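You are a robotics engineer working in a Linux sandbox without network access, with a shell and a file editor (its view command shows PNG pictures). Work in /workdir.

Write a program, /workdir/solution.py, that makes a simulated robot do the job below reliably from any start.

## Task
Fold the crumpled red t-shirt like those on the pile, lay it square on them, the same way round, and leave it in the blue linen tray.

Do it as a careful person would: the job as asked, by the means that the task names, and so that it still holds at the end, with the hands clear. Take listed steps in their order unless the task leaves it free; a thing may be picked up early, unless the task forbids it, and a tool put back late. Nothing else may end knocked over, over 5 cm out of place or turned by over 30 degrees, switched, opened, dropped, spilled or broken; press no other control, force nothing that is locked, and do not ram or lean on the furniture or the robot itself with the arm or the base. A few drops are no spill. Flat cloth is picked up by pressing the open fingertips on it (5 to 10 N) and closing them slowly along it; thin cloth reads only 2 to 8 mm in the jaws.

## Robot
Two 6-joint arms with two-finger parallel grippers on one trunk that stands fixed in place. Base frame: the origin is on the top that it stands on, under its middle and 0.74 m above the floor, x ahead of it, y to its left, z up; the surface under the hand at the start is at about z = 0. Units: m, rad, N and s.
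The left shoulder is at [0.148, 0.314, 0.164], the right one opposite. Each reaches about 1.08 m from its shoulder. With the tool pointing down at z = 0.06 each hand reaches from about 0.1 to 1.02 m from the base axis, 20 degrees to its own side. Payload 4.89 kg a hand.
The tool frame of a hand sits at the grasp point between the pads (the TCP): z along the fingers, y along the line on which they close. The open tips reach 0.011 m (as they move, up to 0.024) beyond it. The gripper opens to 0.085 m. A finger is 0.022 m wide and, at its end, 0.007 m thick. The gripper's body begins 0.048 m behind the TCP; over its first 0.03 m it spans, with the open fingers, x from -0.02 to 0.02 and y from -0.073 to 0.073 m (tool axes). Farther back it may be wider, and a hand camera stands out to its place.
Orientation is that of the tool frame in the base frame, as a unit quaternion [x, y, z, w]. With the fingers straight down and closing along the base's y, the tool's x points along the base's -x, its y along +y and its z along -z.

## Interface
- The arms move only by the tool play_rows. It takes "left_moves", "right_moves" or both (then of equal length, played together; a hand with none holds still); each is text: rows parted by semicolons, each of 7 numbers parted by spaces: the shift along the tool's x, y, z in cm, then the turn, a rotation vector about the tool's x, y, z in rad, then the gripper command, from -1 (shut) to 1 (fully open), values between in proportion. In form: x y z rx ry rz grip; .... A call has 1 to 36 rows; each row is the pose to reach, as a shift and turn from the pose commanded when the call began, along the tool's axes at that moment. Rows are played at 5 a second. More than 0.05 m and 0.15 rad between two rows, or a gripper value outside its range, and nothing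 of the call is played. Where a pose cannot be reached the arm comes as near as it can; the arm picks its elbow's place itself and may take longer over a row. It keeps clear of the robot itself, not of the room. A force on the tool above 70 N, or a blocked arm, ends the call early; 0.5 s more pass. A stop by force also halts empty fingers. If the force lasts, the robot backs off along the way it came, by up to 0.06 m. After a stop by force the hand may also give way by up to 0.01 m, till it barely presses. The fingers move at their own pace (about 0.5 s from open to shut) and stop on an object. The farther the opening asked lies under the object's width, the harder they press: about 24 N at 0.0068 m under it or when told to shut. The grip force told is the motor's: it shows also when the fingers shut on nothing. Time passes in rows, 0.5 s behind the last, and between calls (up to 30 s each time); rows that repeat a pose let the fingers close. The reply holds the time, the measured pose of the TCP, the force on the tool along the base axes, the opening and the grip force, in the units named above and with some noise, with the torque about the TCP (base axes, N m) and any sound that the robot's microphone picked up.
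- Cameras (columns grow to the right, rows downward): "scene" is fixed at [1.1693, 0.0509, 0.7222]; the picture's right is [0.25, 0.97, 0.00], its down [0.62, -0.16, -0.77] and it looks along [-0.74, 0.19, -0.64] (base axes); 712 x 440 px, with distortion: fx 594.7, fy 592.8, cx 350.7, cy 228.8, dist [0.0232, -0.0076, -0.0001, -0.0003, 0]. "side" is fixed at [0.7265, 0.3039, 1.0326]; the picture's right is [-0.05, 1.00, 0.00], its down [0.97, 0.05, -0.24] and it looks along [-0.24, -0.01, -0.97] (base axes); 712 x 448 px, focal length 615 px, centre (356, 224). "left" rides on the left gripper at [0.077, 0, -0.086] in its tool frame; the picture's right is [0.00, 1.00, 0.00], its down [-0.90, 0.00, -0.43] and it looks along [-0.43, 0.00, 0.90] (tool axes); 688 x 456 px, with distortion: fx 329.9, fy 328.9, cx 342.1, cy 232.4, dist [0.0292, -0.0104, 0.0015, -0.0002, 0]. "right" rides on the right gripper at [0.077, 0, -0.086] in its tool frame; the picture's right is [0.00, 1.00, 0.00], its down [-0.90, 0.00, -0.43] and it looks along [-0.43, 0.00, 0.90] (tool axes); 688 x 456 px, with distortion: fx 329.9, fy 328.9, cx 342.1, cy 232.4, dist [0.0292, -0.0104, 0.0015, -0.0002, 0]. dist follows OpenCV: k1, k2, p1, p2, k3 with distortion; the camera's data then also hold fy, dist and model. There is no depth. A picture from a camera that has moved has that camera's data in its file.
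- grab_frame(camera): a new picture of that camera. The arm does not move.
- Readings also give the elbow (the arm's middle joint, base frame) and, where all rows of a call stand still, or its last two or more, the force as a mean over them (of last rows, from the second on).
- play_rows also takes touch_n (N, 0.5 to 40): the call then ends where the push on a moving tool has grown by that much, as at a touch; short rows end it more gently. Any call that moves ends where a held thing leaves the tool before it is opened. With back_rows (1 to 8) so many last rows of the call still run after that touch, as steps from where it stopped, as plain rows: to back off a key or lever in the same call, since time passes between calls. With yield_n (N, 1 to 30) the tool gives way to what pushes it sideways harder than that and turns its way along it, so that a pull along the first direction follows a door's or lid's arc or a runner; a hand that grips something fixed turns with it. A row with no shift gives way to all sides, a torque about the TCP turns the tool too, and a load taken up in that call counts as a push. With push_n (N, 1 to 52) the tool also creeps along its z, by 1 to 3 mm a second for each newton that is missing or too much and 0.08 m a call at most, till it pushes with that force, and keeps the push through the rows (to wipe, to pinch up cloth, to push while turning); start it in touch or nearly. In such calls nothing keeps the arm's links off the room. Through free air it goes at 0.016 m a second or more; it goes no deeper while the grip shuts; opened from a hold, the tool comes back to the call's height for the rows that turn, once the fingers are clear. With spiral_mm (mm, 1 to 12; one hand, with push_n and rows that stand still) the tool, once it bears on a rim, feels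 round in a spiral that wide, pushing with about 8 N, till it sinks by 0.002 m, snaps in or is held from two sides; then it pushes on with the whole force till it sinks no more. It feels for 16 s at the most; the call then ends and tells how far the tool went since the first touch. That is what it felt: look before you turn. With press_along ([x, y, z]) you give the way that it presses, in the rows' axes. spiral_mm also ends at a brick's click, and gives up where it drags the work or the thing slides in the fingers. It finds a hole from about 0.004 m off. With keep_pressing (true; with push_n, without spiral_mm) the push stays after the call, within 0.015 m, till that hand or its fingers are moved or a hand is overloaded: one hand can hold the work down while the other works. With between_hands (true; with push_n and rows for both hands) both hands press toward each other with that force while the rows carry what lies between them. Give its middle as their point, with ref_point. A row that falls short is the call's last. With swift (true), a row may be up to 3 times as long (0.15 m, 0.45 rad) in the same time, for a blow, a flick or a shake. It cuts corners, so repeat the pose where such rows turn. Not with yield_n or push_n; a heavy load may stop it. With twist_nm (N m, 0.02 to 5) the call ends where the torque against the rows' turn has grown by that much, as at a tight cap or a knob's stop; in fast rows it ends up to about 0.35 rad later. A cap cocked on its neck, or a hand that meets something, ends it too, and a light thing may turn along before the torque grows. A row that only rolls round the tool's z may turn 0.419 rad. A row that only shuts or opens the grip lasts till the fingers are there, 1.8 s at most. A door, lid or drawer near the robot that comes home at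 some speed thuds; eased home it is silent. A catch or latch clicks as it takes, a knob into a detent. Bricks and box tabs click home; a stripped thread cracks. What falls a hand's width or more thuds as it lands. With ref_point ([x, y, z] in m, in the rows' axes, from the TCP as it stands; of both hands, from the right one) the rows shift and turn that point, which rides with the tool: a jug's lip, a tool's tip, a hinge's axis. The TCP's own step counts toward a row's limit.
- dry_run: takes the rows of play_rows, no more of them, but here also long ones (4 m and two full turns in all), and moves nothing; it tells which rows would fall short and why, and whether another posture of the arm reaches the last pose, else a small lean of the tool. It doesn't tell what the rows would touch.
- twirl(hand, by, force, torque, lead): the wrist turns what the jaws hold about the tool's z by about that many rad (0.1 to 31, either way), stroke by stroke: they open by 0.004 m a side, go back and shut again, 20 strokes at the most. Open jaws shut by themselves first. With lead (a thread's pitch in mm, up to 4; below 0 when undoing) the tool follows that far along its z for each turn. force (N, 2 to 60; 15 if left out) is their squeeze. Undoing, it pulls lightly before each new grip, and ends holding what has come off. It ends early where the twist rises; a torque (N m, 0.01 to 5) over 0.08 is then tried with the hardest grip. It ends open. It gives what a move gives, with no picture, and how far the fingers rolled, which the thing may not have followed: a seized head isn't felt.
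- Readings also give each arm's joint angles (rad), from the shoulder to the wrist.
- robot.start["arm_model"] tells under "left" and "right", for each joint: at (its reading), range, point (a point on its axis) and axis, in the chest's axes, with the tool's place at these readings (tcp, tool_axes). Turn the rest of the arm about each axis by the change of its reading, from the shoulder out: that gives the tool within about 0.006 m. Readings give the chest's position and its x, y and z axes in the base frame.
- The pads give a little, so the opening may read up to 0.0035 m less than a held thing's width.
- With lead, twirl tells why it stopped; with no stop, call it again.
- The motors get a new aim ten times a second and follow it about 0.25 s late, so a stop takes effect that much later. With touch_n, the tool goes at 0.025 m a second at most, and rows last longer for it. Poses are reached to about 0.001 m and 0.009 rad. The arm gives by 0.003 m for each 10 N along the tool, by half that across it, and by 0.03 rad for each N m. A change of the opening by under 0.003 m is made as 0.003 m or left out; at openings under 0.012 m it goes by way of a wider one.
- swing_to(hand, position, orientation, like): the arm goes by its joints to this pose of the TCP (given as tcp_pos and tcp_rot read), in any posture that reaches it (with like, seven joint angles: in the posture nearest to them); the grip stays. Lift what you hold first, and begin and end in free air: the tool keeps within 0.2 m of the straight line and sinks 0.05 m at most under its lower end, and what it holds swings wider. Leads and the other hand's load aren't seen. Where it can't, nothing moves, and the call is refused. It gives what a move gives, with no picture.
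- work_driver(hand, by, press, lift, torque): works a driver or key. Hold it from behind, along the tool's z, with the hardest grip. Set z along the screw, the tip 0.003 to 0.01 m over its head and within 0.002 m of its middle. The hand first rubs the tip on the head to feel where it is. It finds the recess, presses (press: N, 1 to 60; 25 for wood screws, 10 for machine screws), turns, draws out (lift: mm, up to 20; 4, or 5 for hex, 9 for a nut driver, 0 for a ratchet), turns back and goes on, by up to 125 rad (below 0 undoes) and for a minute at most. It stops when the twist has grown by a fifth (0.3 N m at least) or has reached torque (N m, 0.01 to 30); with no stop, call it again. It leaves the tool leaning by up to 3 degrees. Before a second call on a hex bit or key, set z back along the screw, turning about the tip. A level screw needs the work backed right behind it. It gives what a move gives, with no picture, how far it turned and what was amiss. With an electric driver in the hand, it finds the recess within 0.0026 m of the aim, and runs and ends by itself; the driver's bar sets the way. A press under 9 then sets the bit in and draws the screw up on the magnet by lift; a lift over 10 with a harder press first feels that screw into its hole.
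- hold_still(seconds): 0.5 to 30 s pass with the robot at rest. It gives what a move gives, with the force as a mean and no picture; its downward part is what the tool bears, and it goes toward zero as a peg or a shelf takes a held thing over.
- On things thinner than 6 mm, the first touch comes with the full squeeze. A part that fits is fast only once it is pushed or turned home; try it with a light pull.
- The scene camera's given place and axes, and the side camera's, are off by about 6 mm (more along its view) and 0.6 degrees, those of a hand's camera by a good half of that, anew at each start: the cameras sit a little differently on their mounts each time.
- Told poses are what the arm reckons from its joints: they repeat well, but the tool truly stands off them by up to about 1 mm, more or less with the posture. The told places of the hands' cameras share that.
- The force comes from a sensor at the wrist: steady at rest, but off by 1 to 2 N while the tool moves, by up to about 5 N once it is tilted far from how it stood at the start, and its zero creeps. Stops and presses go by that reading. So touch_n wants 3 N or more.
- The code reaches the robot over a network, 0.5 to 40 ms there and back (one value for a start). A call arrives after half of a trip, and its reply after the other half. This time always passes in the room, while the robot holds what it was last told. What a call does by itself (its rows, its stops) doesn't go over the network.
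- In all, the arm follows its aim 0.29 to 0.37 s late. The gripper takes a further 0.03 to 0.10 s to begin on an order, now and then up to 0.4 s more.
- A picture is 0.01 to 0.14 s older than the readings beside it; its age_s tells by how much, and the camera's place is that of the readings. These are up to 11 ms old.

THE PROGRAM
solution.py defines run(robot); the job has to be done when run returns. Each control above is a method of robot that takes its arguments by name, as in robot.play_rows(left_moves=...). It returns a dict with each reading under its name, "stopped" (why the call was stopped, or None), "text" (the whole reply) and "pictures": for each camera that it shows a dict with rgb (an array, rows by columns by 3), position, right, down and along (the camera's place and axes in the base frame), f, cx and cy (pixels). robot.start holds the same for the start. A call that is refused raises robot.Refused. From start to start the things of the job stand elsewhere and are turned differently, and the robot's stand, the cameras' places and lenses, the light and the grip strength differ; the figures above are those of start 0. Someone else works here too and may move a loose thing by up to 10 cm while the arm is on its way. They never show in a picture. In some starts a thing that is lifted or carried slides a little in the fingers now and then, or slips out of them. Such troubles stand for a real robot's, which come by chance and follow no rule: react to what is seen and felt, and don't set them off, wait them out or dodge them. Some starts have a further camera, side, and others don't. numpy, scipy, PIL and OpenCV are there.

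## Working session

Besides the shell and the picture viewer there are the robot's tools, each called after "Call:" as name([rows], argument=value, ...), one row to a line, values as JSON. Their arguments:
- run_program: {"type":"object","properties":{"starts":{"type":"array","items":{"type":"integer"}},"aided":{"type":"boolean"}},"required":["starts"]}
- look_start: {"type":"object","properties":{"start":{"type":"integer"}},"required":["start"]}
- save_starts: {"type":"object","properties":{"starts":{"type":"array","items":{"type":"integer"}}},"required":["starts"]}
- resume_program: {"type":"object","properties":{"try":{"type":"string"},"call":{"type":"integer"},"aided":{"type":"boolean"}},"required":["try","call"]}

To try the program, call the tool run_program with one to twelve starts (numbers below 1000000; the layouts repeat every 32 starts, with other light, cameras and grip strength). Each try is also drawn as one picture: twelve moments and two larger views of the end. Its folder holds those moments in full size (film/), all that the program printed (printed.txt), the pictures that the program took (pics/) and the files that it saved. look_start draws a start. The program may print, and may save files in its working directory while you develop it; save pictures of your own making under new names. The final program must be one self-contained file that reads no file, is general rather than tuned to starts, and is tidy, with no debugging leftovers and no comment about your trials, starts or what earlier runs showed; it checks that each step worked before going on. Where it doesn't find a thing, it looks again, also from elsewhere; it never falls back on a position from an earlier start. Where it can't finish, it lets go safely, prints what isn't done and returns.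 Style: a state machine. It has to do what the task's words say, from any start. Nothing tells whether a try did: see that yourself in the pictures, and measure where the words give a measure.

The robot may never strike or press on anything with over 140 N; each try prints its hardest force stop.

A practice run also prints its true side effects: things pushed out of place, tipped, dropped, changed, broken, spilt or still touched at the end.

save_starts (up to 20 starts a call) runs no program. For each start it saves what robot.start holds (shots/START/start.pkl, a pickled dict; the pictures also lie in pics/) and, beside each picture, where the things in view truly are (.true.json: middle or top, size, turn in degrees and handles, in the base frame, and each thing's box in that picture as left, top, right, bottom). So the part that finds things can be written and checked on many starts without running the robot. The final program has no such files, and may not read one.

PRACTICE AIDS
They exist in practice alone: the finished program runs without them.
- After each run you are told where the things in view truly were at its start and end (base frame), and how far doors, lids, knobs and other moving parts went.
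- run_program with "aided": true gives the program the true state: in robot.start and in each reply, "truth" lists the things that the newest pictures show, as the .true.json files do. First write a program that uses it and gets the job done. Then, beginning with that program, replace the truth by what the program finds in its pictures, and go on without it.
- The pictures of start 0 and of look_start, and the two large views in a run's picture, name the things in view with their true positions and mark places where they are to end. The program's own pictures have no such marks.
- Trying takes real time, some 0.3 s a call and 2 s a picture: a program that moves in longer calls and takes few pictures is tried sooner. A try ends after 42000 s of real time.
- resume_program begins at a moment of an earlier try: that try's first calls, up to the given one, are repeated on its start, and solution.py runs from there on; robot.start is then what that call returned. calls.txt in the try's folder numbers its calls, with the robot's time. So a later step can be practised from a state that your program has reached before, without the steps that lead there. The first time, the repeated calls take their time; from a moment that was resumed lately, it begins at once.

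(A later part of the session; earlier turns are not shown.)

```bash
cd /workdir; cat src/b_eyes.py
```

```text
# ---------------------------------------------------------------- seeing

CELL = 0.0025
CORNER = np.array([-0.4, -0.85])
GRID = CORNER + CELL * np.stack(np.meshgrid(np.arange(620), np.arange(760), indexing="ij"), -1).astype(np.float32)
FINGER = np.array([[x, y, z] for x in (-0.017, 0.017)
                   for y, z in [(0.038, 0.016), (0.06, 0.016), (0.03, -0.05), (0.09, -0.025), (0.09, -0.05)]])


def project(picture, points):
    offset = points - np.float32(picture["position"])
    x, y, depth = (offset @ np.float32(picture[axis]) for axis in ("right", "down", "along"))
    x, y = x / np.maximum(depth, 1e-3), y / np.maximum(depth, 1e-3)
    k1, k2, p1, p2, k3 = np.float32(picture.get("dist", [0] * 5))
    r2 = np.minimum(x * x + y * y, 3)
    gain = 1 + r2 * (k1 + r2 * (k2 + r2 * k3))
    x, y = (x * gain + np.clip(2 * p1 * x * y + p2 * (r2 + 2 * x * x), -0.1, 0.1),
            y * gain + np.clip(2 * p2 * x * y + p1 * (r2 + 2 * y * y), -0.1, 0.1))
    return np.stack([picture["f"] * x + picture["cx"], picture.get("fy", picture["f"]) * y + picture["cy"]], -1), depth


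def sample(image, points, blank=0):
    """Values of a map of the table at points."""
    cells = ((np.asarray(points) - CORNER) / CELL).astype(np.float32)
    rows = cells.reshape(-1, cells.shape[-2] if cells.ndim > 1 else 1, 2)
    values = cv2.remap(image.astype(np.float32, copy=False), rows[..., 1], rows[..., 0], cv2.INTER_LINEAR,
                       borderValue=blank)
    return values.reshape(cells.shape[:-1])


def disc(radius):
    size = 2 * round(radius / CELL) + 1
    return cv2.getStructuringElement(cv2.MORPH_ELLIPSE, (size, size))


def morph(mask, operation, radius):
    return cv2.morphologyEx(mask.astype(np.uint8), operation, disc(radius)) > 0


def distance_to(mask):
    return cv2.distanceTransform((~mask).astype(np.uint8), cv2.DIST_L2, 5) * CELL


def signed_distance(outline):
    """A map of how far inside an outline each place is."""
    mask = np.zeros(GRID.shape[:2], np.uint8)
    cv2.fillPoly(mask, [((outline - CORNER) / CELL)[:, ::-1].round().astype(np.int32)], 1)
    return distance_to(mask == 0) - distance_to(mask > 0)


def largest(mask):
    """The largest patch of a mask, with its holes filled."""
    patch = np.zeros(mask.shape, np.uint8)
    rings, _ = cv2.findContours(mask.astype(np.uint8), cv2.RETR_EXTERNAL, cv2.CHAIN_APPROX_NONE)
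    if rings:
        cv2.drawContours(patch, [max(rings, key=cv2.contourArea)], 0, 1, -1)
    return patch > 0


def area(mask):
    return mask.sum() * CELL ** 2


def box(half):
    return np.array([[1, 1], [-1, 1], [-1, -1], [1, -1]]) * half


def inner_points(outline, step):
    """A lattice of points that fills an outline."""
    low, high = outline.min(0), outline.max(0)
    counts = np.ceil((high - low) / step)
    axes = [a + (np.arange(n) + 0.5) / n * (b - a) for a, b, n in zip(low, high, counts)]
    ring = outline.astype(np.float32)
    return np.array([p for p in itertools.product(*axes) if cv2.pointPolygonTest(ring, p, False) > 0])


def rim_points(outline, step):
    """Points all along an outline."""
    return np.vstack([np.linspace(a, b, math.ceil(length(b - a) / step), endpoint=False)
                      for a, b in zip(outline, np.roll(outline, -1, 0))])


def cover_points(outline):
    return np.vstack([inner_points(outline, 0.07), rim_points(outline, 0.05)])


def fit(points, evidence, guesses, blur=0.006):
    """The frame, at or near one of the guesses, in which the points gather the most evidence."""
    coarse, fine = (cv2.GaussianBlur(evidence.astype(np.float32), (0, 0), width / CELL) for width in (0.02, blur))

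    def descend(image, start, reach):
        return minimize(lambda p: -sample(image, Frame(p[:2], p[2]).world(points)).mean(), start, method="Nelder-Mead",
                        options=dict(initial_simplex=start + reach * np.diag([1, 1, 3, 0])[:, :3],
                                     xatol=reach / 30, fatol=1, maxfev=150))

    rough = sorted((descend(coarse, np.r_[g.origin, g.angle], 0.04) for g in guesses), key=lambda r: r.fun)
    best = min((descend(fine, r.x, 0.012) for r in rough[:3]), key=lambda r: r.fun)
    return Frame(best.x[:2], best.x[2])


class View:
    """A hand camera's picture in colours relative to the table's, and the part that the robot leaves clear."""

    def __init__(self, picture, hand, arms):
        self.picture = picture
        rgb = cv2.GaussianBlur(picture["rgb"].astype(np.float32), (0, 0), 0.7)
        clear = np.ones(rgb.shape[:2], np.uint8)
        for arm in HANDS:
            spheres = arm_shape(arm, arms.pose[arm][None])[0][0][:-10 if arm == hand else None]
            pixels, depth = project(picture, spheres)
            for (u, v), z, radius in zip(pixels, depth, RADII):
                if z > 0.07:
                    stretch = math.hypot(picture["f"], u - picture["cx"], v - picture["cy"])
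                    if stretch < 2.2 * picture["f"]:
                        cv2.circle(clear, (int(u), int(v)), int(stretch * (radius + 0.012) / z), 0, -1)
        turn = attitude(arms.pose[hand][None])[0]
        for side in (1, -1):
            corners = arms.point(hand) + turn.apply(FINGER * [1, side, 1] - FINGERTIP * UP)
            cv2.fillConvexPoly(clear, cv2.convexHull(project(picture, corners)[0].astype(np.int32)), 0)
        pixels = rgb[clear > 0][::7]
        low, high = np.percentile(pixels.min(1), [80, 95])
        white = pixels[(pixels.min(1) >= low) & (pixels.min(1) <= high)].mean(0)
        self.layers = np.dstack([rgb / white, clear]).astype(np.float32)

    def from_above(self, height):
        pixels, depth = project(self.picture, np.dstack([GRID, np.full(GRID.shape[:2], height, np.float32)]))
        layers = cv2.remap(self.layers, pixels.astype(np.float32), None, cv2.INTER_LINEAR)
        return layers[..., :3], (layers[..., 3] > 0.99) & (depth > 0.05)


class Plan:
    """What some views show of a level plane, as maps."""

    def __init__(self, views, height):
        shape = GRID.shape[:2]
        self.seen, self.blue, self.yellow, unlike = (np.zeros(shape, bool) for _ in range(4))
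        self.light = np.zeros(shape, np.float32)
        for view in views:
            colour, clear = view.from_above(height)
            r, g, b = np.moveaxis(colour, -1, 0)
            self.seen |= clear
            self.blue |= clear & (b - r > 0.35 * b + 0.03) & (b > 1.2 * g)
            yellow = clear & (r - b > 0.4 * r + 0.1) & (g > 0.68 * r)
            self.yellow |= yellow
            unlike |= clear & ~yellow & (r - (g + b) / 2 < 0.22 * r + 0.015)
            self.light = np.maximum(self.light, colour.min(-1) * clear)
        self.red = morph(self.seen & ~unlike, cv2.MORPH_OPEN, 0.003)
        self.yellow = morph(self.yellow, cv2.MORPH_OPEN, 0.005)


def find_tray(views, last=None):
    """The tray's frame: blue along its rim, red inside and nothing of either around it."""
    plan = Plan(views, TRAY_RIM)
    rim = plan.blue & (distance_to(plan.red) < 0.04) & (distance_to(plan.light > 0.6) < 0.04)
    patch = largest(morph(rim, cv2.MORPH_DILATE, 0.04)) & rim
    if area(patch) < (0.003 if last is None else 0.0002):
        raise Unseen("the tray is not in sight")
    near = np.minimum(distance_to(patch), distance_to(plan.yellow & (distance_to(patch) < 0.25))) < 0.2
    if last is not None:
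        near |= outside_box(last.local(GRID), TRAY_HALF) < 0.02
    pile = plan.red & near
    evidence = 2.0 * (plan.blue | plan.yellow) + 0.3 * pile - (plan.seen & ~plan.blue & ~pile)
    guesses = [Frame(GRID[mask].mean(0), angle) for mask in (patch, pile, plan.yellow & near) if mask.any()
               for angle in np.arange(4) * PI / 4]
    if last is not None:
        guesses = [last] + [guess for guess in guesses if length(guess.origin - last.origin) < 0.13]
    tray = fit(inner_points(box(TRAY_HALF), 0.008), evidence, guesses, 0.004)
    return tray, sample(plan.seen, tray.world(inner_points(box(TRAY_HALF + 0.02), 0.02))).mean()


def tray_strays(views, room):
    """Whether the tray's rim shows beside the place where it was last seen."""
    beside = np.abs(room.off_tray(GRID) - 0.075) < 0.055
    return area(Plan(views, TRAY_RIM).blue & beside & (room.free(GRID) > 0.01)) > 0.0006


def find_pile(views, tray):
    """The frame of the pile's top shirt, whose x points away from the collar."""
    plan = Plan(views, PILE_TOP)
    top = largest(plan.red & (outside_box(tray.local(GRID), TRAY_HALF) < 0.02))
    points = inner_points(PILE_OUTLINE, 0.006)
    return fit(points, 2.0 * top - plan.seen, [tray, Frame(tray.origin, tray.angle + PI)], 0.004)


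def packet_flaws(views, pile):
    """How the shirt on the pile differs from those under it, each as a share of what is allowed."""
    plan = Plan(views, PILE_TOP + 0.012)
    local = pile.local(GRID)
    outside = outside_box(local, PILE_HALF)
    top = largest(morph(plan.red & (outside < 0.06), cv2.MORPH_OPEN, 0.005))
    mark = plan.yellow & top
    if not 0.6 < area(mark) / PRINT_AREA < 1.4:
        return {"print hidden": np.inf}
    along, across = np.abs(local[mark].mean(0) - PILE_PRINT)
    return {"sticking out": outside[top].max() / 0.018, "off the middle": across / 0.02, "too far along": along / 0.03}


def find_table(views, tray):
    """The table's frame and half size, from the straight lines where its pale top ends."""
    plan = Plan(views, 0.0)
    light = cv2.GaussianBlur(plan.light, (0, 0), 1.5)
    slope = np.dstack(np.gradient(light))
    plain = morph(plan.seen & ~plan.red & ~plan.blue, cv2.MORPH_ERODE, 0.012)
    edge = plain & (length(slope) > 0.022) & (light > 0.5) & (outside_box(tray.local(GRID), TRAY_HALF) > 0.005)
    points, outward, weight = GRID[edge], bearing(-slope[edge]), length(slope[edge])
    pale = GRID[largest(morph(light > 0.65, cv2.MORPH_OPEN, 0.02))]
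    best = (-1,)
    for angle in tray.angle + np.arange(-0.3, 0.3, 0.01):
        score, limits = 0, []
        for normal in angle + np.arange(4) * PI / 2:
            facing = np.abs(wrap(outward - normal)) < 0.35
            least = max(tray.origin @ unit(normal) + 0.14, *(base[:2] @ unit(normal) + 0.04 for base in BASES.values()))
            votes, bins = np.histogram(points[facing] @ unit(normal), np.arange(least, 1.2, 0.004),
                                       weights=weight[facing])
            votes = np.convolve(votes, [1, 2, 1], "same")
            score += votes.max()
            limits.append(bins[votes.argmax()] + 0.002 if votes.max() > 15 else None)
        best = max(best, (score, angle, limits))
    _, angle, limits = best
    far, left, near, right = (limit or np.percentile(pale @ unit(angle + k * PI / 2), 99.5)
                              for k, limit in enumerate(limits))
    return Frame([0, 0], angle).moved([(far - near) / 2, (left - right) / 2]), np.array([far + near, left + right]) / 2


def symmetric(half):
    return np.vstack([half, np.flip(half, 0) * [1, -1]])


# The flat shirt: x from the hem toward the collar, y to the left of that.
HALF_OUTLINE = np.array([(0, 0.233), (0.406, 0.24), (0.387, 0.292), (0.503, 0.375), (0.603, 0.208), (0.65, 0.075),
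                         (0.632, 0.03)])
OUTLINE = symmetric(HALF_OUTLINE)
COVER = cover_points(OUTLINE)
INSIDE = signed_distance(OUTLINE)
SHIRT_LENGTH, SHOULDER = OUTLINE[:, 0].max(), 0.625
SIDE_FOLD = PILE_HALF[1]
PILE_OUTLINE = symmetric(np.array([PILE_HALF, (-0.15, 0.143), (-0.186, 0.073), (-0.172, 0.03)]))
# The points to take the shirt by, by kind and side: the place and the way that it faces.
CORNERS = {(kind, side): (place * np.array([1, side]), side * way) for side in (1, -1) for kind, place, way in
           [("hem", HALF_OUTLINE[0], 0.75 * PI), ("sleeve", HALF_OUTLINE[3], 0.435 * PI), ("shoulder", (0.585, 0.238), 0.54)]}
BODY_RIM = np.array([(x, y) for x, y in rim_points(OUTLINE, 0.05) if x < 0.37 or abs(y) < 0.17])
PRINT, PILE_PRINT, PRINT_AREA = np.array([0.465, 0.0]), np.array([0.012, 0.0]), 0.0028
COLLAR = np.array([0.636, 0.0])
INSET = 0.02
HOLDS = [place - INSET * unit(bearing(place - COVER.mean(0))) for place in rim_points(OUTLINE, 0.035)]


def folded_outline(side, hem):
    """The outline with one side folded in, from the collar to a line across the body."""
    rest = OUTLINE[5:] * [1, side]
    rest[-1, 0] = hem
    return np.vstack([[(hem, side * SIDE_FOLD), (SHOULDER, side * SIDE_FOLD)], rest])


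def fallen(outline, side):
    """An outline whose sleeve on one side has fallen over."""
    return outline[side * outline[:, 1] < 0.25]


def grasp_place(corner):
    place, way = CORNERS[corner]
    return place - INSET * unit(way)


class Cloth:
    """The loose shirt as it lies on the table."""

    def __init__(self, views, room):
        plan = Plan(views, 0.006)
        self.bare = (room.on_table(GRID) > 0.005) & (room.off_tray(GRID) > 0.01)
        self.known = plan.seen & self.bare
        red = morph(plan.red & (room.on_table(GRID) > -0.02) & (room.off_tray(GRID) > 0.01), cv2.MORPH_CLOSE, 0.003)
        self.mask = largest(red)
        self.area = area(self.mask)
        if self.area < 0.004:
            raise Unseen("the shirt is not in sight")
        self.print = plan.yellow & self.mask
        self.face_up = area(self.print) > 0.001
        self.lettered = area(morph(self.mask, cv2.MORPH_ERODE, 0.04) & ~plan.red & (plan.light > 0.45)) > 0.00015
        self.centre = GRID[self.mask].mean(0)
        self.clear = self.known & ~self.mask
        self.hidden = area(morph(self.mask, cv2.MORPH_DILATE, 0.01) & self.bare & ~plan.seen)
        rim = self.mask & ~morph(self.mask, cv2.MORPH_ERODE, CELL) & (distance_to(self.clear) < 0.006)
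        self.rim = GRID[rim].astype(float)
        self.evidence = 1.0 * self.mask - self.clear

    def match(self, outlines, angles):
        """The frame in which one of some outlines covers the cloth best, and their intersection over union."""
        found = []
        for outline in outlines:
            points = inner_points(outline, 0.01)
            middle = points.mean(0)
            frame = fit(points - middle, self.evidence, [Frame(self.centre, angle) for angle in angles]).moved(-middle)
            size = cv2.contourArea(outline.astype(np.float32))
            both, bare = (sample(mask, frame.world(points)).mean() * size for mask in (self.mask, self.clear))
            found.append((frame, both / (area(self.mask & self.known) + bare)))
        return max(found, key=lambda pair: pair[1])

    def align(self, frame, points):
        """The frame near a given one that puts the collar and the sides on the cloth's rim, and how far points are from it."""
        distance = np.abs(distance_to(self.mask) - distance_to(~self.mask))
        middle = PRINT
        frame = fit(BODY_RIM[BODY_RIM[:, 0] > 0.1] - middle, np.exp(-distance / 0.015) * self.known, [frame.moved(middle)], CELL).moved(-middle)
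        places = frame.world(points)
        return frame, np.where(sample(self.known, places) > 0.5, sample(distance, places), np.nan)

    def doubled(self, ends):
        """Fits a shirt that is doubled along a line near the ends that it was held by.

        Returns the intersection over union, that line's frame on the flat shirt and on the table, and
        how much of each layer is gathered in pleats along it.
        """
        line = Frame(ends.mean(0), bearing(ends[1] - ends[0]))
        line = Frame(line.origin, line.angle + PI * (line.local(self.centre)[1] < 0))
        points = GRID[::5, ::5][(self.mask | self.clear & (distance_to(self.mask) < 0.2))[::5, ::5]]
        mask = sample(self.mask, points) > 0.5

        def frames(held, change):
            return (Frame(held.world([0, change[0]]), held.angle + change[1]),
                    Frame(line.world(change[2:4]), line.angle + change[4]), abs(change[5]))

        def misfit(change, held):
            held, fold, pleats = frames(held, change)
            local = fold.local(points)
            depth = np.maximum(*(sample(INSIDE, held.world((local + [0, pleats]) * [1, flip]), -1) for flip in (1, -1)))
            cover = np.clip(0.5 + np.minimum(depth, local[:, 1]) / 0.03, 0, 1)
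            return (3 * np.sum((change * [1, 0.3, 1, 0.5, 0.3, 0.7]) ** 2)
                    - cover[mask].sum() / (mask.sum() + cover[~mask].sum()))

        start, span = np.array([0, 0, 0, -0.02, 0, 0.05]), min(length(ends[1] - ends[0]), 0.75)
        holds = [Frame((p + q) / 2, bearing(q - p)) for p, q in itertools.permutations(HOLDS, 2)
                 if p[1] > 0 and abs(length(q - p) - span) < 0.035]
        simplex = start + np.diag([0.03, 0.08, 0.03, 0.03, 0.08, 0.04, 0])[:, :6]
        fits = [(minimize(misfit, start, (held,), "Nelder-Mead", options=dict(initial_simplex=simplex, maxfev=170)), held)
                for held in sorted(holds, key=lambda held: misfit(start, held))[:8]]
        if not fits:
            return 0, None, None, 0
        best, held = min(fits, key=lambda pair: pair[0].fun)
        return (-best.fun, *frames(held, best.x))

    def as_laid(self, ends):
        """Places for the fingers on the corners that lie open after the shirt was laid down doubled."""
        likeness, held, fold, pleats = self.doubled(ends)
        if likeness < 0.72:
            return {}
        mirror = int(np.sign(held.local(PRINT)[1]))
        grasps = {}
        for (kind, side), (place, way) in CORNERS.items():
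            x, y = held.local(place)
            point = fold.world([x, max(abs(y) - pleats, 0)])
            if abs(y) > pleats + 0.05 and sample(INSIDE, held.world([x, -y]), -1) < -0.02:
                grasps[kind, side * mirror] = self.grasp_near(point, fold.angle + np.sign(y) * (way - held.angle), 0.09)
            elif length(ends - point).min() < 0.1:
                end = ends[length(ends - point).argmin()]
                grasps[kind, side * mirror] = self.grasp_near(end, bearing(end - ends.mean(0)), 0.09)
        return grasps

    def grasp_near(self, place, way, radius=0.06):
        """A place for the fingers just inside the cloth's point that sticks out that way near a place."""
        near = self.rim[length(self.rim - place) < radius]
        if not len(near):
            return None
        tip = near[((near - place) @ unit(way) - 0.25 * length(near - place)).argmax()]
        inward = GRID[self.mask & (length(GRID - tip) < 0.04)].mean(0) - tip
        return tip + INSET * inward / length(inward)

    def tips(self):
        """Points of the outline with the way that they point, those that stick out the most first."""
        core = morph(self.mask, cv2.MORPH_OPEN, 0.0225)
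        height = sample(distance_to(core if core.any() else self.mask) * (distance_to(self.print) > 0.06), self.rim)
        found = []
        for k in np.argsort(-height):
            if all(length(self.rim[k] - place) > 0.06 for place, _ in found):
                inward = GRID[self.mask & (length(GRID - self.rim[k]) < 0.04)].mean(0) - self.rim[k]
                found.append((self.rim[k], bearing(-inward)))
            if len(found) == 6:
                break
        return found

    def edge(self, frame, start, way):
        """How far the cloth goes from a point of a frame along a direction of it, over a strip some centimetres wide."""
        along = np.arange(0, 0.5, CELL / 2)
        across = np.array([-way[1], way[0]]) * np.linspace(-0.015, 0.015, 5)[:, None, None]
        inside = sample(self.mask, frame.world(np.add(start, along[:, None] * way + across))) > 0.5
        return np.median(along[inside.argmin(1)])

    def straightened(self, frame, side):
        """The frame, turned about the collar, in which one side of the flat shirt is as far out as it should be."""
        excess = self.edge(frame, (0.3, 0), (0, side)) - HALF_OUTLINE[0, 1]
        return Frame(frame.world(COLLAR), frame.angle - side * math.atan2(excess, COLLAR[0] - 0.3)).moved(-COLLAR)

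    def squared(self, frame, side, stations, turn=0.3):
        """The frame, turned from a given one by so much at most, that fits a folded side's crease and the collar's top."""
        edges = [self.edge(frame, (x, 0), (0, side)) for x in stations]
        slope = np.clip(np.polyfit(stations, edges, 1)[0], -turn, turn)
        width = np.median(edges - slope * np.array(stations))
        frame = Frame(frame.world([0, side * (width - SIDE_FOLD)]), frame.angle + side * math.atan(slope))
        top = 0.55 + max(self.edge(frame, (0.55, y), (1, 0)) for y in (0.08, 0.06, -0.06, -0.08))
        return frame.moved([top - SHIRT_LENGTH, 0])
```

```bash
cd /workdir; sed -n 1,470p src/c_job.py
```

```text
# ---------------------------------------------------------------- where and how to lay the shirt

DIAGONAL = 0.7
# The pairs of corners from which the shirt hangs open, with the cost of the creases that each leaves.
HOLD_COSTS = {("hem", "hem"): 0, ("hem", "shoulder"): 0, ("hem", "sleeve"): 10}
PACKET = 0.362
WAIST = SHIRT_LENGTH - PACKET
# How far a pinch draws an edge in, and how much cloth it and the crease take up together.
PINCH, GATHER = 0.021, 0.036
# The opening of the fingers on all four layers of the half folded shirt.
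FOUR_LAYERS = 0.0052
HOVER = 0.1
# The robot's seconds after which no new round is begun, and after which the job is given up; troubles put up with.
LAST_ROUND, TIME_LIMIT, PATIENCE = 750, 1100, 20
FAST, CARRY, SLOW = 0.55, 0.33, 0.15
HANG_PLACE = np.array([0.48, 0.0])
CAMERA = np.array([0.077, 0, -0.086 - FINGERTIP])
PLACES = Frame(*(lambda x, y, angle: (np.c_[x.ravel(), y.ravel()], angle.ravel()))(
    *np.meshgrid(np.arange(0.1, 0.85, 0.02), np.arange(-0.45, 0.55, 0.02), np.arange(-24, 24) * PI / 24)))

# The hands' zigzag over the pile: speed, distance back from the last place, height, and how much
# farther back they go for a shirt that is narrower than it should be.
ZIGZAG = [(CARRY, 0.087, 0.51, 1), (0.2, 0.345, 0.298, 1), (0.2, 0.16, 0.18, 0.4), (0.2, 0.033, 0.067, 0), (0.1, 0, 0.018, 0)]
# How far inside the pile's edge the hands end: the one at the shoulder, and the one at the waist.
LAST_INSETS = (0.006, 0.02)
# A hand scoops up all layers of a crease: how far in it grips, how much it is tilted, and how far it sweeps.
BITE, TILT, SWEEP = 0.033, 0.45, 0.027

# How a held shirt comes to lie: the hands' speed and places at each stage, the way that they draw it,
# and the points that it then covers.
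Layout = namedtuple("Layout", "stages way cover")
# A layout put somewhere, a name for the hold, and the places where the hands pinch.
Option = namedtuple("Option", "cost layout frame hold points", defaults=[None, None])
# The half folded shirt: the places to take it by, the middle of its length, and how far out its free side lies.
Packet = namedtuple("Packet", "grasps middle breadth")


def ramp(value, easy, limit):
    """A cost that begins at an easy value, grows steeply near a limit and has no bound a little beyond it."""
    square = np.maximum((value - easy) / (limit - easy), 0) ** 2
    return np.where(square > 1.5, np.inf, square + 2 * square * square * square)


def reach_effort(hand, point, height=0.0):
    """A rough cost of having a hand at a place."""
    own, other = (length(point - BASES[h][:2]) for h in (hand, OTHER[hand]))
    return (ramp(np.hypot(own, max(height - 0.16, 0)), 0.85, 1.04) + ramp(own, 0.34, 0.24)
            + ramp(other, 0.33, 0.2) + ramp(length(point), 0.3, 0.14) + 5 * ramp(point[..., 0], 0.2, -0.15))


def effort(left, right, heights=(0.0, 0.0)):
    """A rough cost of having both hands at places."""
    crossed = np.abs(wrap(bearing(left - right) - bearing((left + right) / 2 + [0.3, 0]) - PI / 2))
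    return sum(map(reach_effort, HANDS, (left, right), heights)) + ramp(crossed, 0.7, 2.2)


def either_way(*pairs):
    """The cost of taking both hands through pairs of places, whichever hand takes which."""
    return np.minimum(sum(effort(a, b) for a, b in pairs), sum(effort(b, a) for a, b in pairs))


def drawn_flat(ends, way, depth, cover):
    """The layout of a shirt that hangs by two points and is drawn over the table until they are at their ends."""
    path = [(CARRY, depth + 0.05, depth + 0.04), (CARRY, 0.86 * depth, 0.8 * depth), (0.38, 0.42 * depth, 0.35 * depth),
            (0.3, 0.06, 0.035), (SLOW, 0, 0.012)]
    return Layout([(speed, lifted({hand: end - back * unit(way) for hand, end in ends.items()}, height))
                   for speed, back, height in path], way, cover)


def turned_over(starts, ends, rise, height):
    """The stages that take two held points over to their ends in low arcs."""
    return [(SLOW if angle > 3 else 0.28,
             {hand: np.array([*(start + (ends[hand] - start) * (1 - math.cos(angle)) / 2),
                              height + rise * length(ends[hand] - start) * math.sin(angle)])
              for hand, start in starts.items()}) for angle in np.linspace(0, PI, 7)[1:]]


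def rough_layouts(span):
    """The layouts of a shirt that is held by any two points."""
    depth = np.interp(span, [0.5, 0.72], [0.62, 0.47])
    cover = cover_points(np.array([[0, span / 2], [0, -span / 2], [-depth, -0.17], [-depth, 0.17]]))
    return [drawn_flat({"left": np.array([0, y]), "right": np.array([0, -y])}, 0.0, depth, cover)
            for y in (span / 2, -span / 2)]


def hold_of(corners):
    """The kinds of two corners, if the shirt hangs open from them."""
    kinds, sides = zip(*sorted(corners))
    return kinds if kinds in HOLD_COSTS and (sides[0] == sides[1]) == (kinds[0] != kinds[1]) else None


def flat_layout(corners):
    """The layout of a shirt that is held by its hem or by one side."""
    ends = dict(zip(HANDS, map(grasp_place, corners)))
    way = bearing(ends["left"] - ends["right"]) + PI / 2
    way += PI * ((COVER.mean(0) - ends["left"]) @ unit(way) > 0)
    cover = COVER[(COVER - ends["left"]) @ unit(way) < 0.04]
    return drawn_flat(ends, way, ((ends["left"] - OUTLINE) @ unit(way)).max() - 0.015, cover)


def spanned(layout, span):
    """The layout with the hands a given distance apart."""
    stages = [(speed, spaced((ends["left"] + ends["right"])[:2] / 2, bearing(ends["left"] - ends["right"]), span,
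                             ends["left"][2])) for speed, ends in layout.stages]
    return layout._replace(stages=stages)


def folded_places(places, side):
    """Where places on one side go when it is folded in."""
    return np.c_[places[:, 0], side * np.minimum(2 * SIDE_FOLD + GATHER - side * places[:, 1], SIDE_FOLD - 0.038)]


def hem_places(side):
    """Where the hem is pinched once one side is folded in."""
    return np.array([[INSET, side * (SIDE_FOLD - INSET)], [INSET, -side * 0.2]])


def raised_places(places):
    """Where places on the hem go when it is brought up over the waist, and a little farther if they fall short."""
    along = 2 * WAIST - GATHER - places[:, 0]
    return np.c_[along + np.clip(0.53 - along, 0, 0.02), places[:, 1]]


def usual_packet(side):
    """The half folded shirt as it should be, held on its folded side at the shoulder and at the waist."""
    grasps = np.array([[0.56, side * (SIDE_FOLD - BITE)], [WAIST + 0.042, side * (SIDE_FOLD - BITE)]])
    return Packet(grasps, WAIST + PACKET / 2, HALF_OUTLINE[0, 1])


def pile_layout(hands, side, packet):
    """The layout, in the pile's frame, of the half folded shirt that is held at two places on its crease."""
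    along = packet.middle - packet.grasps[:, 0] + [-0.005, 0.005]
    lack = np.clip(HALF_OUTLINE[0, 1] - packet.breadth, -0.03, 0.015)
    stages = [(speed, {hand: np.array([x, side * (SIDE_FOLD - inset - back - gain * lack), PILE_TOP + height])
                       for hand, x, inset in zip(hands, along, LAST_INSETS)}) for speed, back, height, gain in ZIGZAG]
    return Layout(stages, side * PI / 2, PILE_OUTLINE)


def stage_effort(points, frames):
    return effort(*(frames.world(points[hand]) for hand in HANDS), [points[hand][2] for hand in HANDS])


def placements(layout, room, goal):
    """Options of frames in which the shirt could be laid out, the best first."""
    def kept(frames, cost):
        return Frame(frames.origin[cost < np.inf], frames.angle[cost < np.inf]), cost[cost < np.inf]

    way, across = unit(layout.way), unit(layout.way + PI / 2)
    farthest, *_, last = sorted((points for _, points in layout.stages), key=lambda points: points["left"][:2] @ way)
    frames = PLACES.moved(-layout.cover.mean(0))
    frames, cost = kept(frames, stage_effort(last, frames))
    for end in last.values():
        cost += ramp(room.free(frames.world(end)), 0.06, 0.02)
        cost += ramp(room.off_tray(frames.world(end[:2] - 0.1 * way)), 0.06, 0.02)
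    frames, cost = kept(frames, cost + stage_effort(farthest, frames))
    spread = (layout.cover - farthest["left"][:2]) @ across
    curtain = frames.world(farthest["left"][:2] + np.linspace(spread.min(), spread.max(), 9)[:, None, None] * across)
    cost += 3 * ramp(off_robot(curtain).min(0), 0.16, 0.06) + ramp(room.off_counter(curtain).min(0), 0.15, 0.05)
    frames, cost = kept(frames, cost)
    points = frames.world(layout.cover[:, None])
    off = (room.on_table(points) < 0).mean(0)
    cost += 3 * ramp(off, 0, 0.3) + 25 * off
    cost += 3 * ramp(room.off_tray(points).min(0), 0.04, -0.03) + 3 * ramp(off_robot(points).min(0), 0.05, 0)
    frames, cost = kept(frames, cost)
    cost += goal(frames)
    return [Option(cost[k], layout, Frame(frames.origin[k], frames.angle[k]))
            for k in np.argsort(cost)[:36:3] if cost[k] < np.inf]


def trail_lines(hand, room):
    """Frames along whose x a hand could trail the shirt, whose far end comes to lie a little past their origin."""
    start, end = PLACES.world([-0.08, 0]), PLACES.world([0.7, 0])
    cost = reach_effort(hand, start, 0.82) + 2 * ramp(room.on_table(start), 0.12, -0.03) + ramp(-end[:, 0], -0.35, -0.15)
    cost += 3 * ramp(room.on_table(end), 0.06, -0.12) + 4 * ramp(room.off_tray(PLACES.world([0.47, 0])), 0.2, 0.04)
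    for x in (0.02, 0.3):
        cost += effort(**{hand: end, OTHER[hand]: PLACES.world([x, 0])}) / 2
    for x in (-0.02, 0.14, 0.3):
        cost += 2 * ramp(room.free(PLACES.world([x, 0])), 0.15, 0.04)
    for x in (0.4, 0.55, 0.7):
        cost += ramp(off_robot(PLACES.world([x, 0])), 0.22, 0.1)
    return [Frame(PLACES.origin[k], PLACES.angle[k]) for k in np.argsort(cost)[:30:2] if cost[k] < np.inf]


def pair_step(speed, left, right, grip=SHUT, tilt=None, rests=False, pause=0.0):
    """A step of both hands, which head along the line between them; a tilt points their fingers off it that way."""
    yaw = wrap(bearing(np.subtract(left, right)), PI / 2)
    leans = ANY_LEAN if tilt is None else BOTH_TIPS_DOWN + [0, np.dot(tilt, unit(yaw + PI / 2))]
    return Step(speed, {hand: Aim(point, yaw, grip, leans, rests) for hand, point in zip(HANDS, (left, right))}, pause)


def lifted(points, height):
    return {hand: np.array([*point[:2], height]) for hand, point in points.items()}


def shifted(points, across, rise=0.0):
    return {hand: point + [*across, rise] for hand, point in points.items()}


def descent(points, grip=AJAR, tilt=(0, 0)):
    """Steps that bring the open fingers of both hands down on two places."""
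    return [pair_step(speed, **shifted(points, (0, 0), rise), grip=grip, tilt=tilt, rests=True)
            for speed, rise in [(FAST, HOVER), (0.25, 0.025), (0.08, 0)]]


def square_on(steps):
    return [step._replace(aims={hand: aim._replace(square=True) for hand, aim in step.aims.items()}) for step in steps]


def spaced(middle, angle, span, height):
    return lifted({"left": middle + unit(angle) * span / 2, "right": middle - unit(angle) * span / 2}, height)


def carry_steps(points, middle, target, clearance):
    """Steps that lift two held points above the middle of the cloth and swing them round to above a target."""
    (start, line), (end, final) = (((p["left"] + p["right"])[:2] / 2, (p["left"] - p["right"])[:2])
                                   for p in (points, target))
    first, last = wrap(bearing(line), PI / 2), wrap(bearing(final), PI / 2)
    route = [(start + 0.4 * (middle - start), first, 0.3)]
    route += [(middle + share * (end - middle), first + share * (last - first), 1) for share in np.linspace(0, 1, 4)]
    steps = []
    for centre, angle, rise in route:
        ends = spaced(centre, angle, length(line) + rise * (length(final) - length(line)), 0)
        for hand in HANDS:
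            ends[hand][2] = (1 - rise) * points[hand][2] + rise * (target[hand][2] + clearance)
        steps.append(pair_step(CARRY, **ends))
    return steps


def placed_stages(layout, frame):
    return [(speed, {hand: np.array([*frame.world(p), p[2]]) for hand, p in ends.items()}) for speed, ends in layout.stages]


def lay_legs(option, stroke=0.0):
    """Legs that let the held shirt down and let go of it; a stroke onward unrolls what the fingers had gathered."""
    stages = placed_stages(option.layout, option.frame)
    onward = stroke * unit(option.frame.angle + option.layout.way)
    release = [(SLOW, 0, 0, NARROW, 0.4), (SLOW, 0.15, 0.005, NARROW, 0), (0.1, 1, 0.005, NARROW, 0)]
    release = (release if stroke else [(SLOW, 0, 0, AJAR, 0.35)]) + [(CARRY, 1, 0.11, AJAR, 0)]
    return [[pair_step(speed, **ends) for speed, ends in stages],
            [pair_step(speed, **shifted(stages[-1][1], share * onward, rise), grip=grip, pause=pause)
             for speed, share, rise, grip, pause in release]]


def hanging_legs(points, middle, option, slack=0.0):
    """Legs that hang the shirt from two held points above where it is to be let down, do so, and let go of it.

    The hands get no farther apart on the way there than they are at first.
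    """
    ends = placed_stages(option.layout, option.frame)[0][1]
    line = ends["left"] - ends["right"]
    span = min(length(line) - slack, length(points["left"] - points["right"]) + 0.01)
    target = spaced((ends["left"] + ends["right"])[:2] / 2, bearing(line), span, ends["left"][2])
    carry = carry_steps(points, middle, target, 0.03) + [pair_step(0.07, **target)] * (not slack)
    return [carry, *lay_legs(option)]


def drape_legs(points, inward, layout, pile, last_tilt):
    """Legs that scoop up a crease at two points, peel it off the table, carry it to the pile, drape it and let go."""
    stages = placed_stages(layout, pile)
    back, peeled = -unit(pile.angle + layout.way), shifted(points, 0.1 * inward, 0.17)
    peel = [pair_step(SLOW, **shifted(points, 0.005 * inward, 0.04), tilt=TILT * inward),
            pair_step(0.25, **peeled, tilt=TILT * inward)]
    carry = carry_steps(peeled, (peeled["left"] + peeled["right"])[:2] / 2 + 0.1 * inward, stages[0][1], 0.04)
    down = [pair_step(speed, **ends, tilt=last_tilt * back if k > 2 else None) for k, (speed, ends) in enumerate(stages)]
    let_go = [pair_step(speed, **shifted(stages[-1][1], -away * back, rise), grip=NARROW, tilt=tilt, pause=pause)
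              for speed, away, rise, tilt, pause in [(SLOW, 0, 0.004, last_tilt * back, 0.4),
                                                     (0.08, 0.03, 0.025, last_tilt * back, 0), (CARRY, 0.02, 0.11, None, 0)]]
    scoop = descent(shifted(points, -SWEEP * inward, -0.001), WIDE, TILT * inward)
    return [square_on(scoop), square_on(peel),
            carry + [down[0]._replace(speed=0.12, pause=0.6)], down[1:], let_go]


def push_ways(tray, axis, distance, gap):
    """Ways to set the open fingertips beside the tray and push it along one of its axes.

    On its left the hand leans over the tray, as the counter overhangs there.
    """
    way = np.eye(2)[axis] * np.sign(distance)
    lean, slant, aside = (0.42, 0.24, 0.02) if way[1] < 0 else (-0.12, -0.1, 0)
    side = Frame(tray.world([aside, 0] - way * (TRAY_HALF[axis] + 0.0115)), tray.angle + bearing(way))

    def at(speed, ahead, height, turn):
        aim = Aim([*side.world([ahead + slant * height, 0]), height], side.angle + turn, WIDE,
                  np.array([[-lean * math.cos(turn), 0]]), True)
        return Step(speed, {"left": aim})

    end = abs(distance)
    return [([at(FAST, -0.008, 0.19, turn), at(0.25, -gap, 0.05, turn)], [at(0.1, -gap, 0.002, turn)],
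             [at(0.1, end, 0.002, turn), at(0.1, end - 0.02, 0.006, turn), at(0.3, end - 0.03, 0.19, turn)])
            for turn in (0, PI)]


def camera_aim(place, target, yaw):
    """The aim that puts a hand's camera at a place, with a target in the part of its picture that is clear."""
    offset = Frame(place[:2], yaw).local(target)
    lean = math.atan2(length(offset), place[2]) * unit(bearing(offset)) + [-0.22, 0]
    point = place - attitude(np.array([[0, 0, 0, yaw, *lean]])).apply(CAMERA)[0]
    return Aim(point, yaw, OPEN, lean[None])


def reach_steps(hand, place, yaw, height):
    """Steps that bring one hand's open fingers down on a place, while the other hand goes to rest."""
    steps = [Step(speed, {hand: Aim([*place, height + rise], yaw, AJAR, BOTH_TIPS_DOWN, True)})
             for speed, rise in [(FAST, 0.15), (0.25, 0.027), (0.08, 0)]]
    steps[0].aims[OTHER[hand]] = rest_aim(OTHER[hand])
    return steps


def swing_steps(hand, points, yaw, pause=0.0):
    """Steps that take one holding hand through points, while the other hand goes to rest."""
    steps = [Step(CARRY, {hand: Aim(point, yaw, SHUT)}) for point in points]
    return [Step(CARRY, {**steps[0].aims, OTHER[hand]: rest_aim(OTHER[hand])}, pause), *steps[1:]]


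def rest_aim(hand):
    return Aim(BASES[hand] + [0.34, 0, 0.26], 0.0, OPEN)


# ---------------------------------------------------------------- the job

class Job:
    """The state machine: each state does one step and returns the next state."""

    def __init__(self, robot):
        self.robot = robot
        fixed = [p["position"] for name, p in robot.start["pictures"].items() if name not in HANDS]
        self.room = Room(fixed)
        self.arms = Arms(robot, self.room)
        self.home = self.pile = None
        self.cloth = self.shirt = self.laid = self.side = self.packet = self.carriers = None
        self.holder = self.line = self.span = self.option = self.finals = None
        self.expected = HANG_PLACE
        self.corners, self.holds, self.tried = {}, [], []
        self.trailings = self.scoops = self.drapes = self.misses = 0
        self.restart = self.survey
        self.undone = {"folded": "the shirt is not folded on the pile"}

    def late(self, seconds):
        return self.arms.reply["clock"] - self.robot.start["clock"] > seconds

    # ------------------------------------------------------------ looking

    def look(self, targets, height, keep=(), aside=(0, 0)):
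        """Views from above some targets, one for each hand named; the other hand rests or keeps still."""
        for pull, drop, turn in itertools.product((0, 0.08, 0.16, 0.26), (0, 0.07), (PI / 2, 2.3, 0.5)):
            aims = {hand: rest_aim(hand) for hand in HANDS if hand not in keep}
            for hand, target in targets.items():
                outward = target - BASES[hand][:2]
                place = target + aside - unit(bearing(outward)) * pull * np.sign(length(outward) - 0.4)
                aims[hand] = camera_aim(np.array([*place, height - drop]), target, turn * np.sign(BASES[hand][1]))
            try:
                self.arms.go(Step(FAST, aims), period=2 * PI)
            except NoWay:
                continue
            return [View(self.robot.grab_frame(camera=hand)["pictures"][hand], hand, self.arms) for hand in targets]
        raise NoWay("there is no place to look from")

    def look_around(self, centre, height=0.68, spread=0.17):
        centre = np.clip(centre, [0.3, -0.25], [0.7, 0.3])
        return self.look({"left": centre + [0, spread], "right": centre - [0, spread]}, height)

    def see_cloth(self, height=0.68, spread=0.17):
        """Looks where the shirt is expected, and again from above what shows of it if that is not all."""
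        views = self.look_around(self.expected, height, spread)
        if tray_strays(views, self.room):
            self.follow_tray()
        for centre in ([0.35, 0.2], [0.6, -0.15], None):
            try:
                self.cloth = Cloth(views, self.room)
                if self.cloth.hidden < 0.0005 or centre is None:
                    break
                centre = (self.cloth.centre + centre) / 2
            except Unseen:
                if centre is None:
                    raise
            views += self.look_around(centre)
        self.expected = self.cloth.centre
        return self.cloth

    def see_tray(self):
        """Finds the tray from above its right side, where the pile does not hide its rim."""
        for height in (0.62, 0.7, 0.55):
            views = self.look({"left": self.room.tray.origin}, height, aside=(0, -0.09))
            tray, seen = find_tray(views, self.room.tray)
            self.room.tray = Frame(tray.origin, wrap(2 * tray.angle, 2 * self.room.tray.angle) / 2)
            if seen > 0.95:
                break
        return views

    def follow_tray(self):
        """Finds the tray again; if someone else has moved it, it belongs where they put it."""
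        before = self.room.tray
        views = self.see_tray()
        tray = self.room.tray
        if length(tray.origin - before.origin) > 0.025:
            self.home, self.pile = (Frame(tray.world(before.local(frame.origin)), frame.angle + tray.angle - before.angle)
                                    for frame in (self.home, self.pile))
        return views

    # ------------------------------------------------------------ handling

    def first(self, choices, legs, **settings):
        """The first of some choices whose legs the arms can serve, with these planned."""
        for choice in choices:
            try:
                return choice, self.arms.plan(*legs(choice), **settings)[1]
            except NoWay:
                continue
        raise NoWay("the arms cannot make the move")

    def choose(self, options, legs, **settings):
        """The cheapest option whose legs the arms can serve, with these planned."""
        return self.first(sorted(options, key=lambda option: option.cost)[:16], legs, **settings)

    def easiest(self, ways, **settings):
        """The one of some ways to make a move, each given as legs of steps, that strains the arms least, planned."""
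        def cost(legs):
            try:
                return self.arms.plan(*legs, **settings)[0]
            except NoWay:
                return np.inf

        return self.arms.plan(*min(ways, key=cost), **settings)[1]

    def stretch(self, limit):
        """Moves the hands apart until the cloth between them is taut; returns their distance."""
        left, right = map(self.arms.point, HANDS)
        angle = bearing(left - right)

        def legs(aside):
            return [[pair_step(0.05, **spaced((left + right)[:2] / 2 + aside * unit(angle), angle, limit, left[2]))]]

        self.arms.follow(self.first((0, 0.025, -0.025, 0.05, -0.05), legs)[1][0], touch_n=4)
        return length(self.arms.point("left") - self.arms.point("right"))

    def lay(self, option, legs):
        """Follows legs that end with letting go of the shirt, and notes how it should lie."""
        arms = self.arms
        for leg in legs[:-1]:
            arms.follow(leg)
        self.shirt, self.expected = option.frame, option.frame.world(option.layout.cover.mean(0))
        self.laid = np.array([arms.point(hand)[:2] for hand in HANDS])
        self.holds.append(option.hold)
        arms.holding.clear()
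        arms.follow(legs[-1])

    def turn_over(self, options):
        """Pinches two places of the lying shirt and turns them over by the cheapest option, which it returns."""
        option, legs = self.choose(options, lambda option: [descent(option.points), *lay_legs(option, 0.045)],
                                   twists=(0, -0.6, 0.6, PI / 2))
        self.arms.follow(legs[0])
        self.arms.pinch(HANDS, unit(option.frame.angle + option.layout.way))
        self.lay(option, legs[1:])
        return option

    def fold_options(self, shirt, places, targets, arc, cover, hold, cost=0.0):
        """Options for turning two places of the lying shirt over to their targets, with either hand at each."""
        options, way = [], bearing((targets - places).mean(0))
        for hands in (HANDS, HANDS[::-1]):
            starts, ends = dict(zip(hands, places + PINCH * unit(way))), dict(zip(hands, targets))
            total = cost + sum(effort(**{hand: shirt.world(p[hand]) for hand in HANDS}) for p in (starts, ends))
            points = lifted(dict(zip(hands, shirt.world(places))), 0.003)
            if min(self.room.free(shirt.world(places))) > 0.003:
                options.append(Option(total, Layout(turned_over(starts, ends, *arc), way, cover), shirt, hold, points))
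        return options

    def move_tray(self, target):
        """Pushes the tray with the left hand's fingertips until its middle is at a place."""
```

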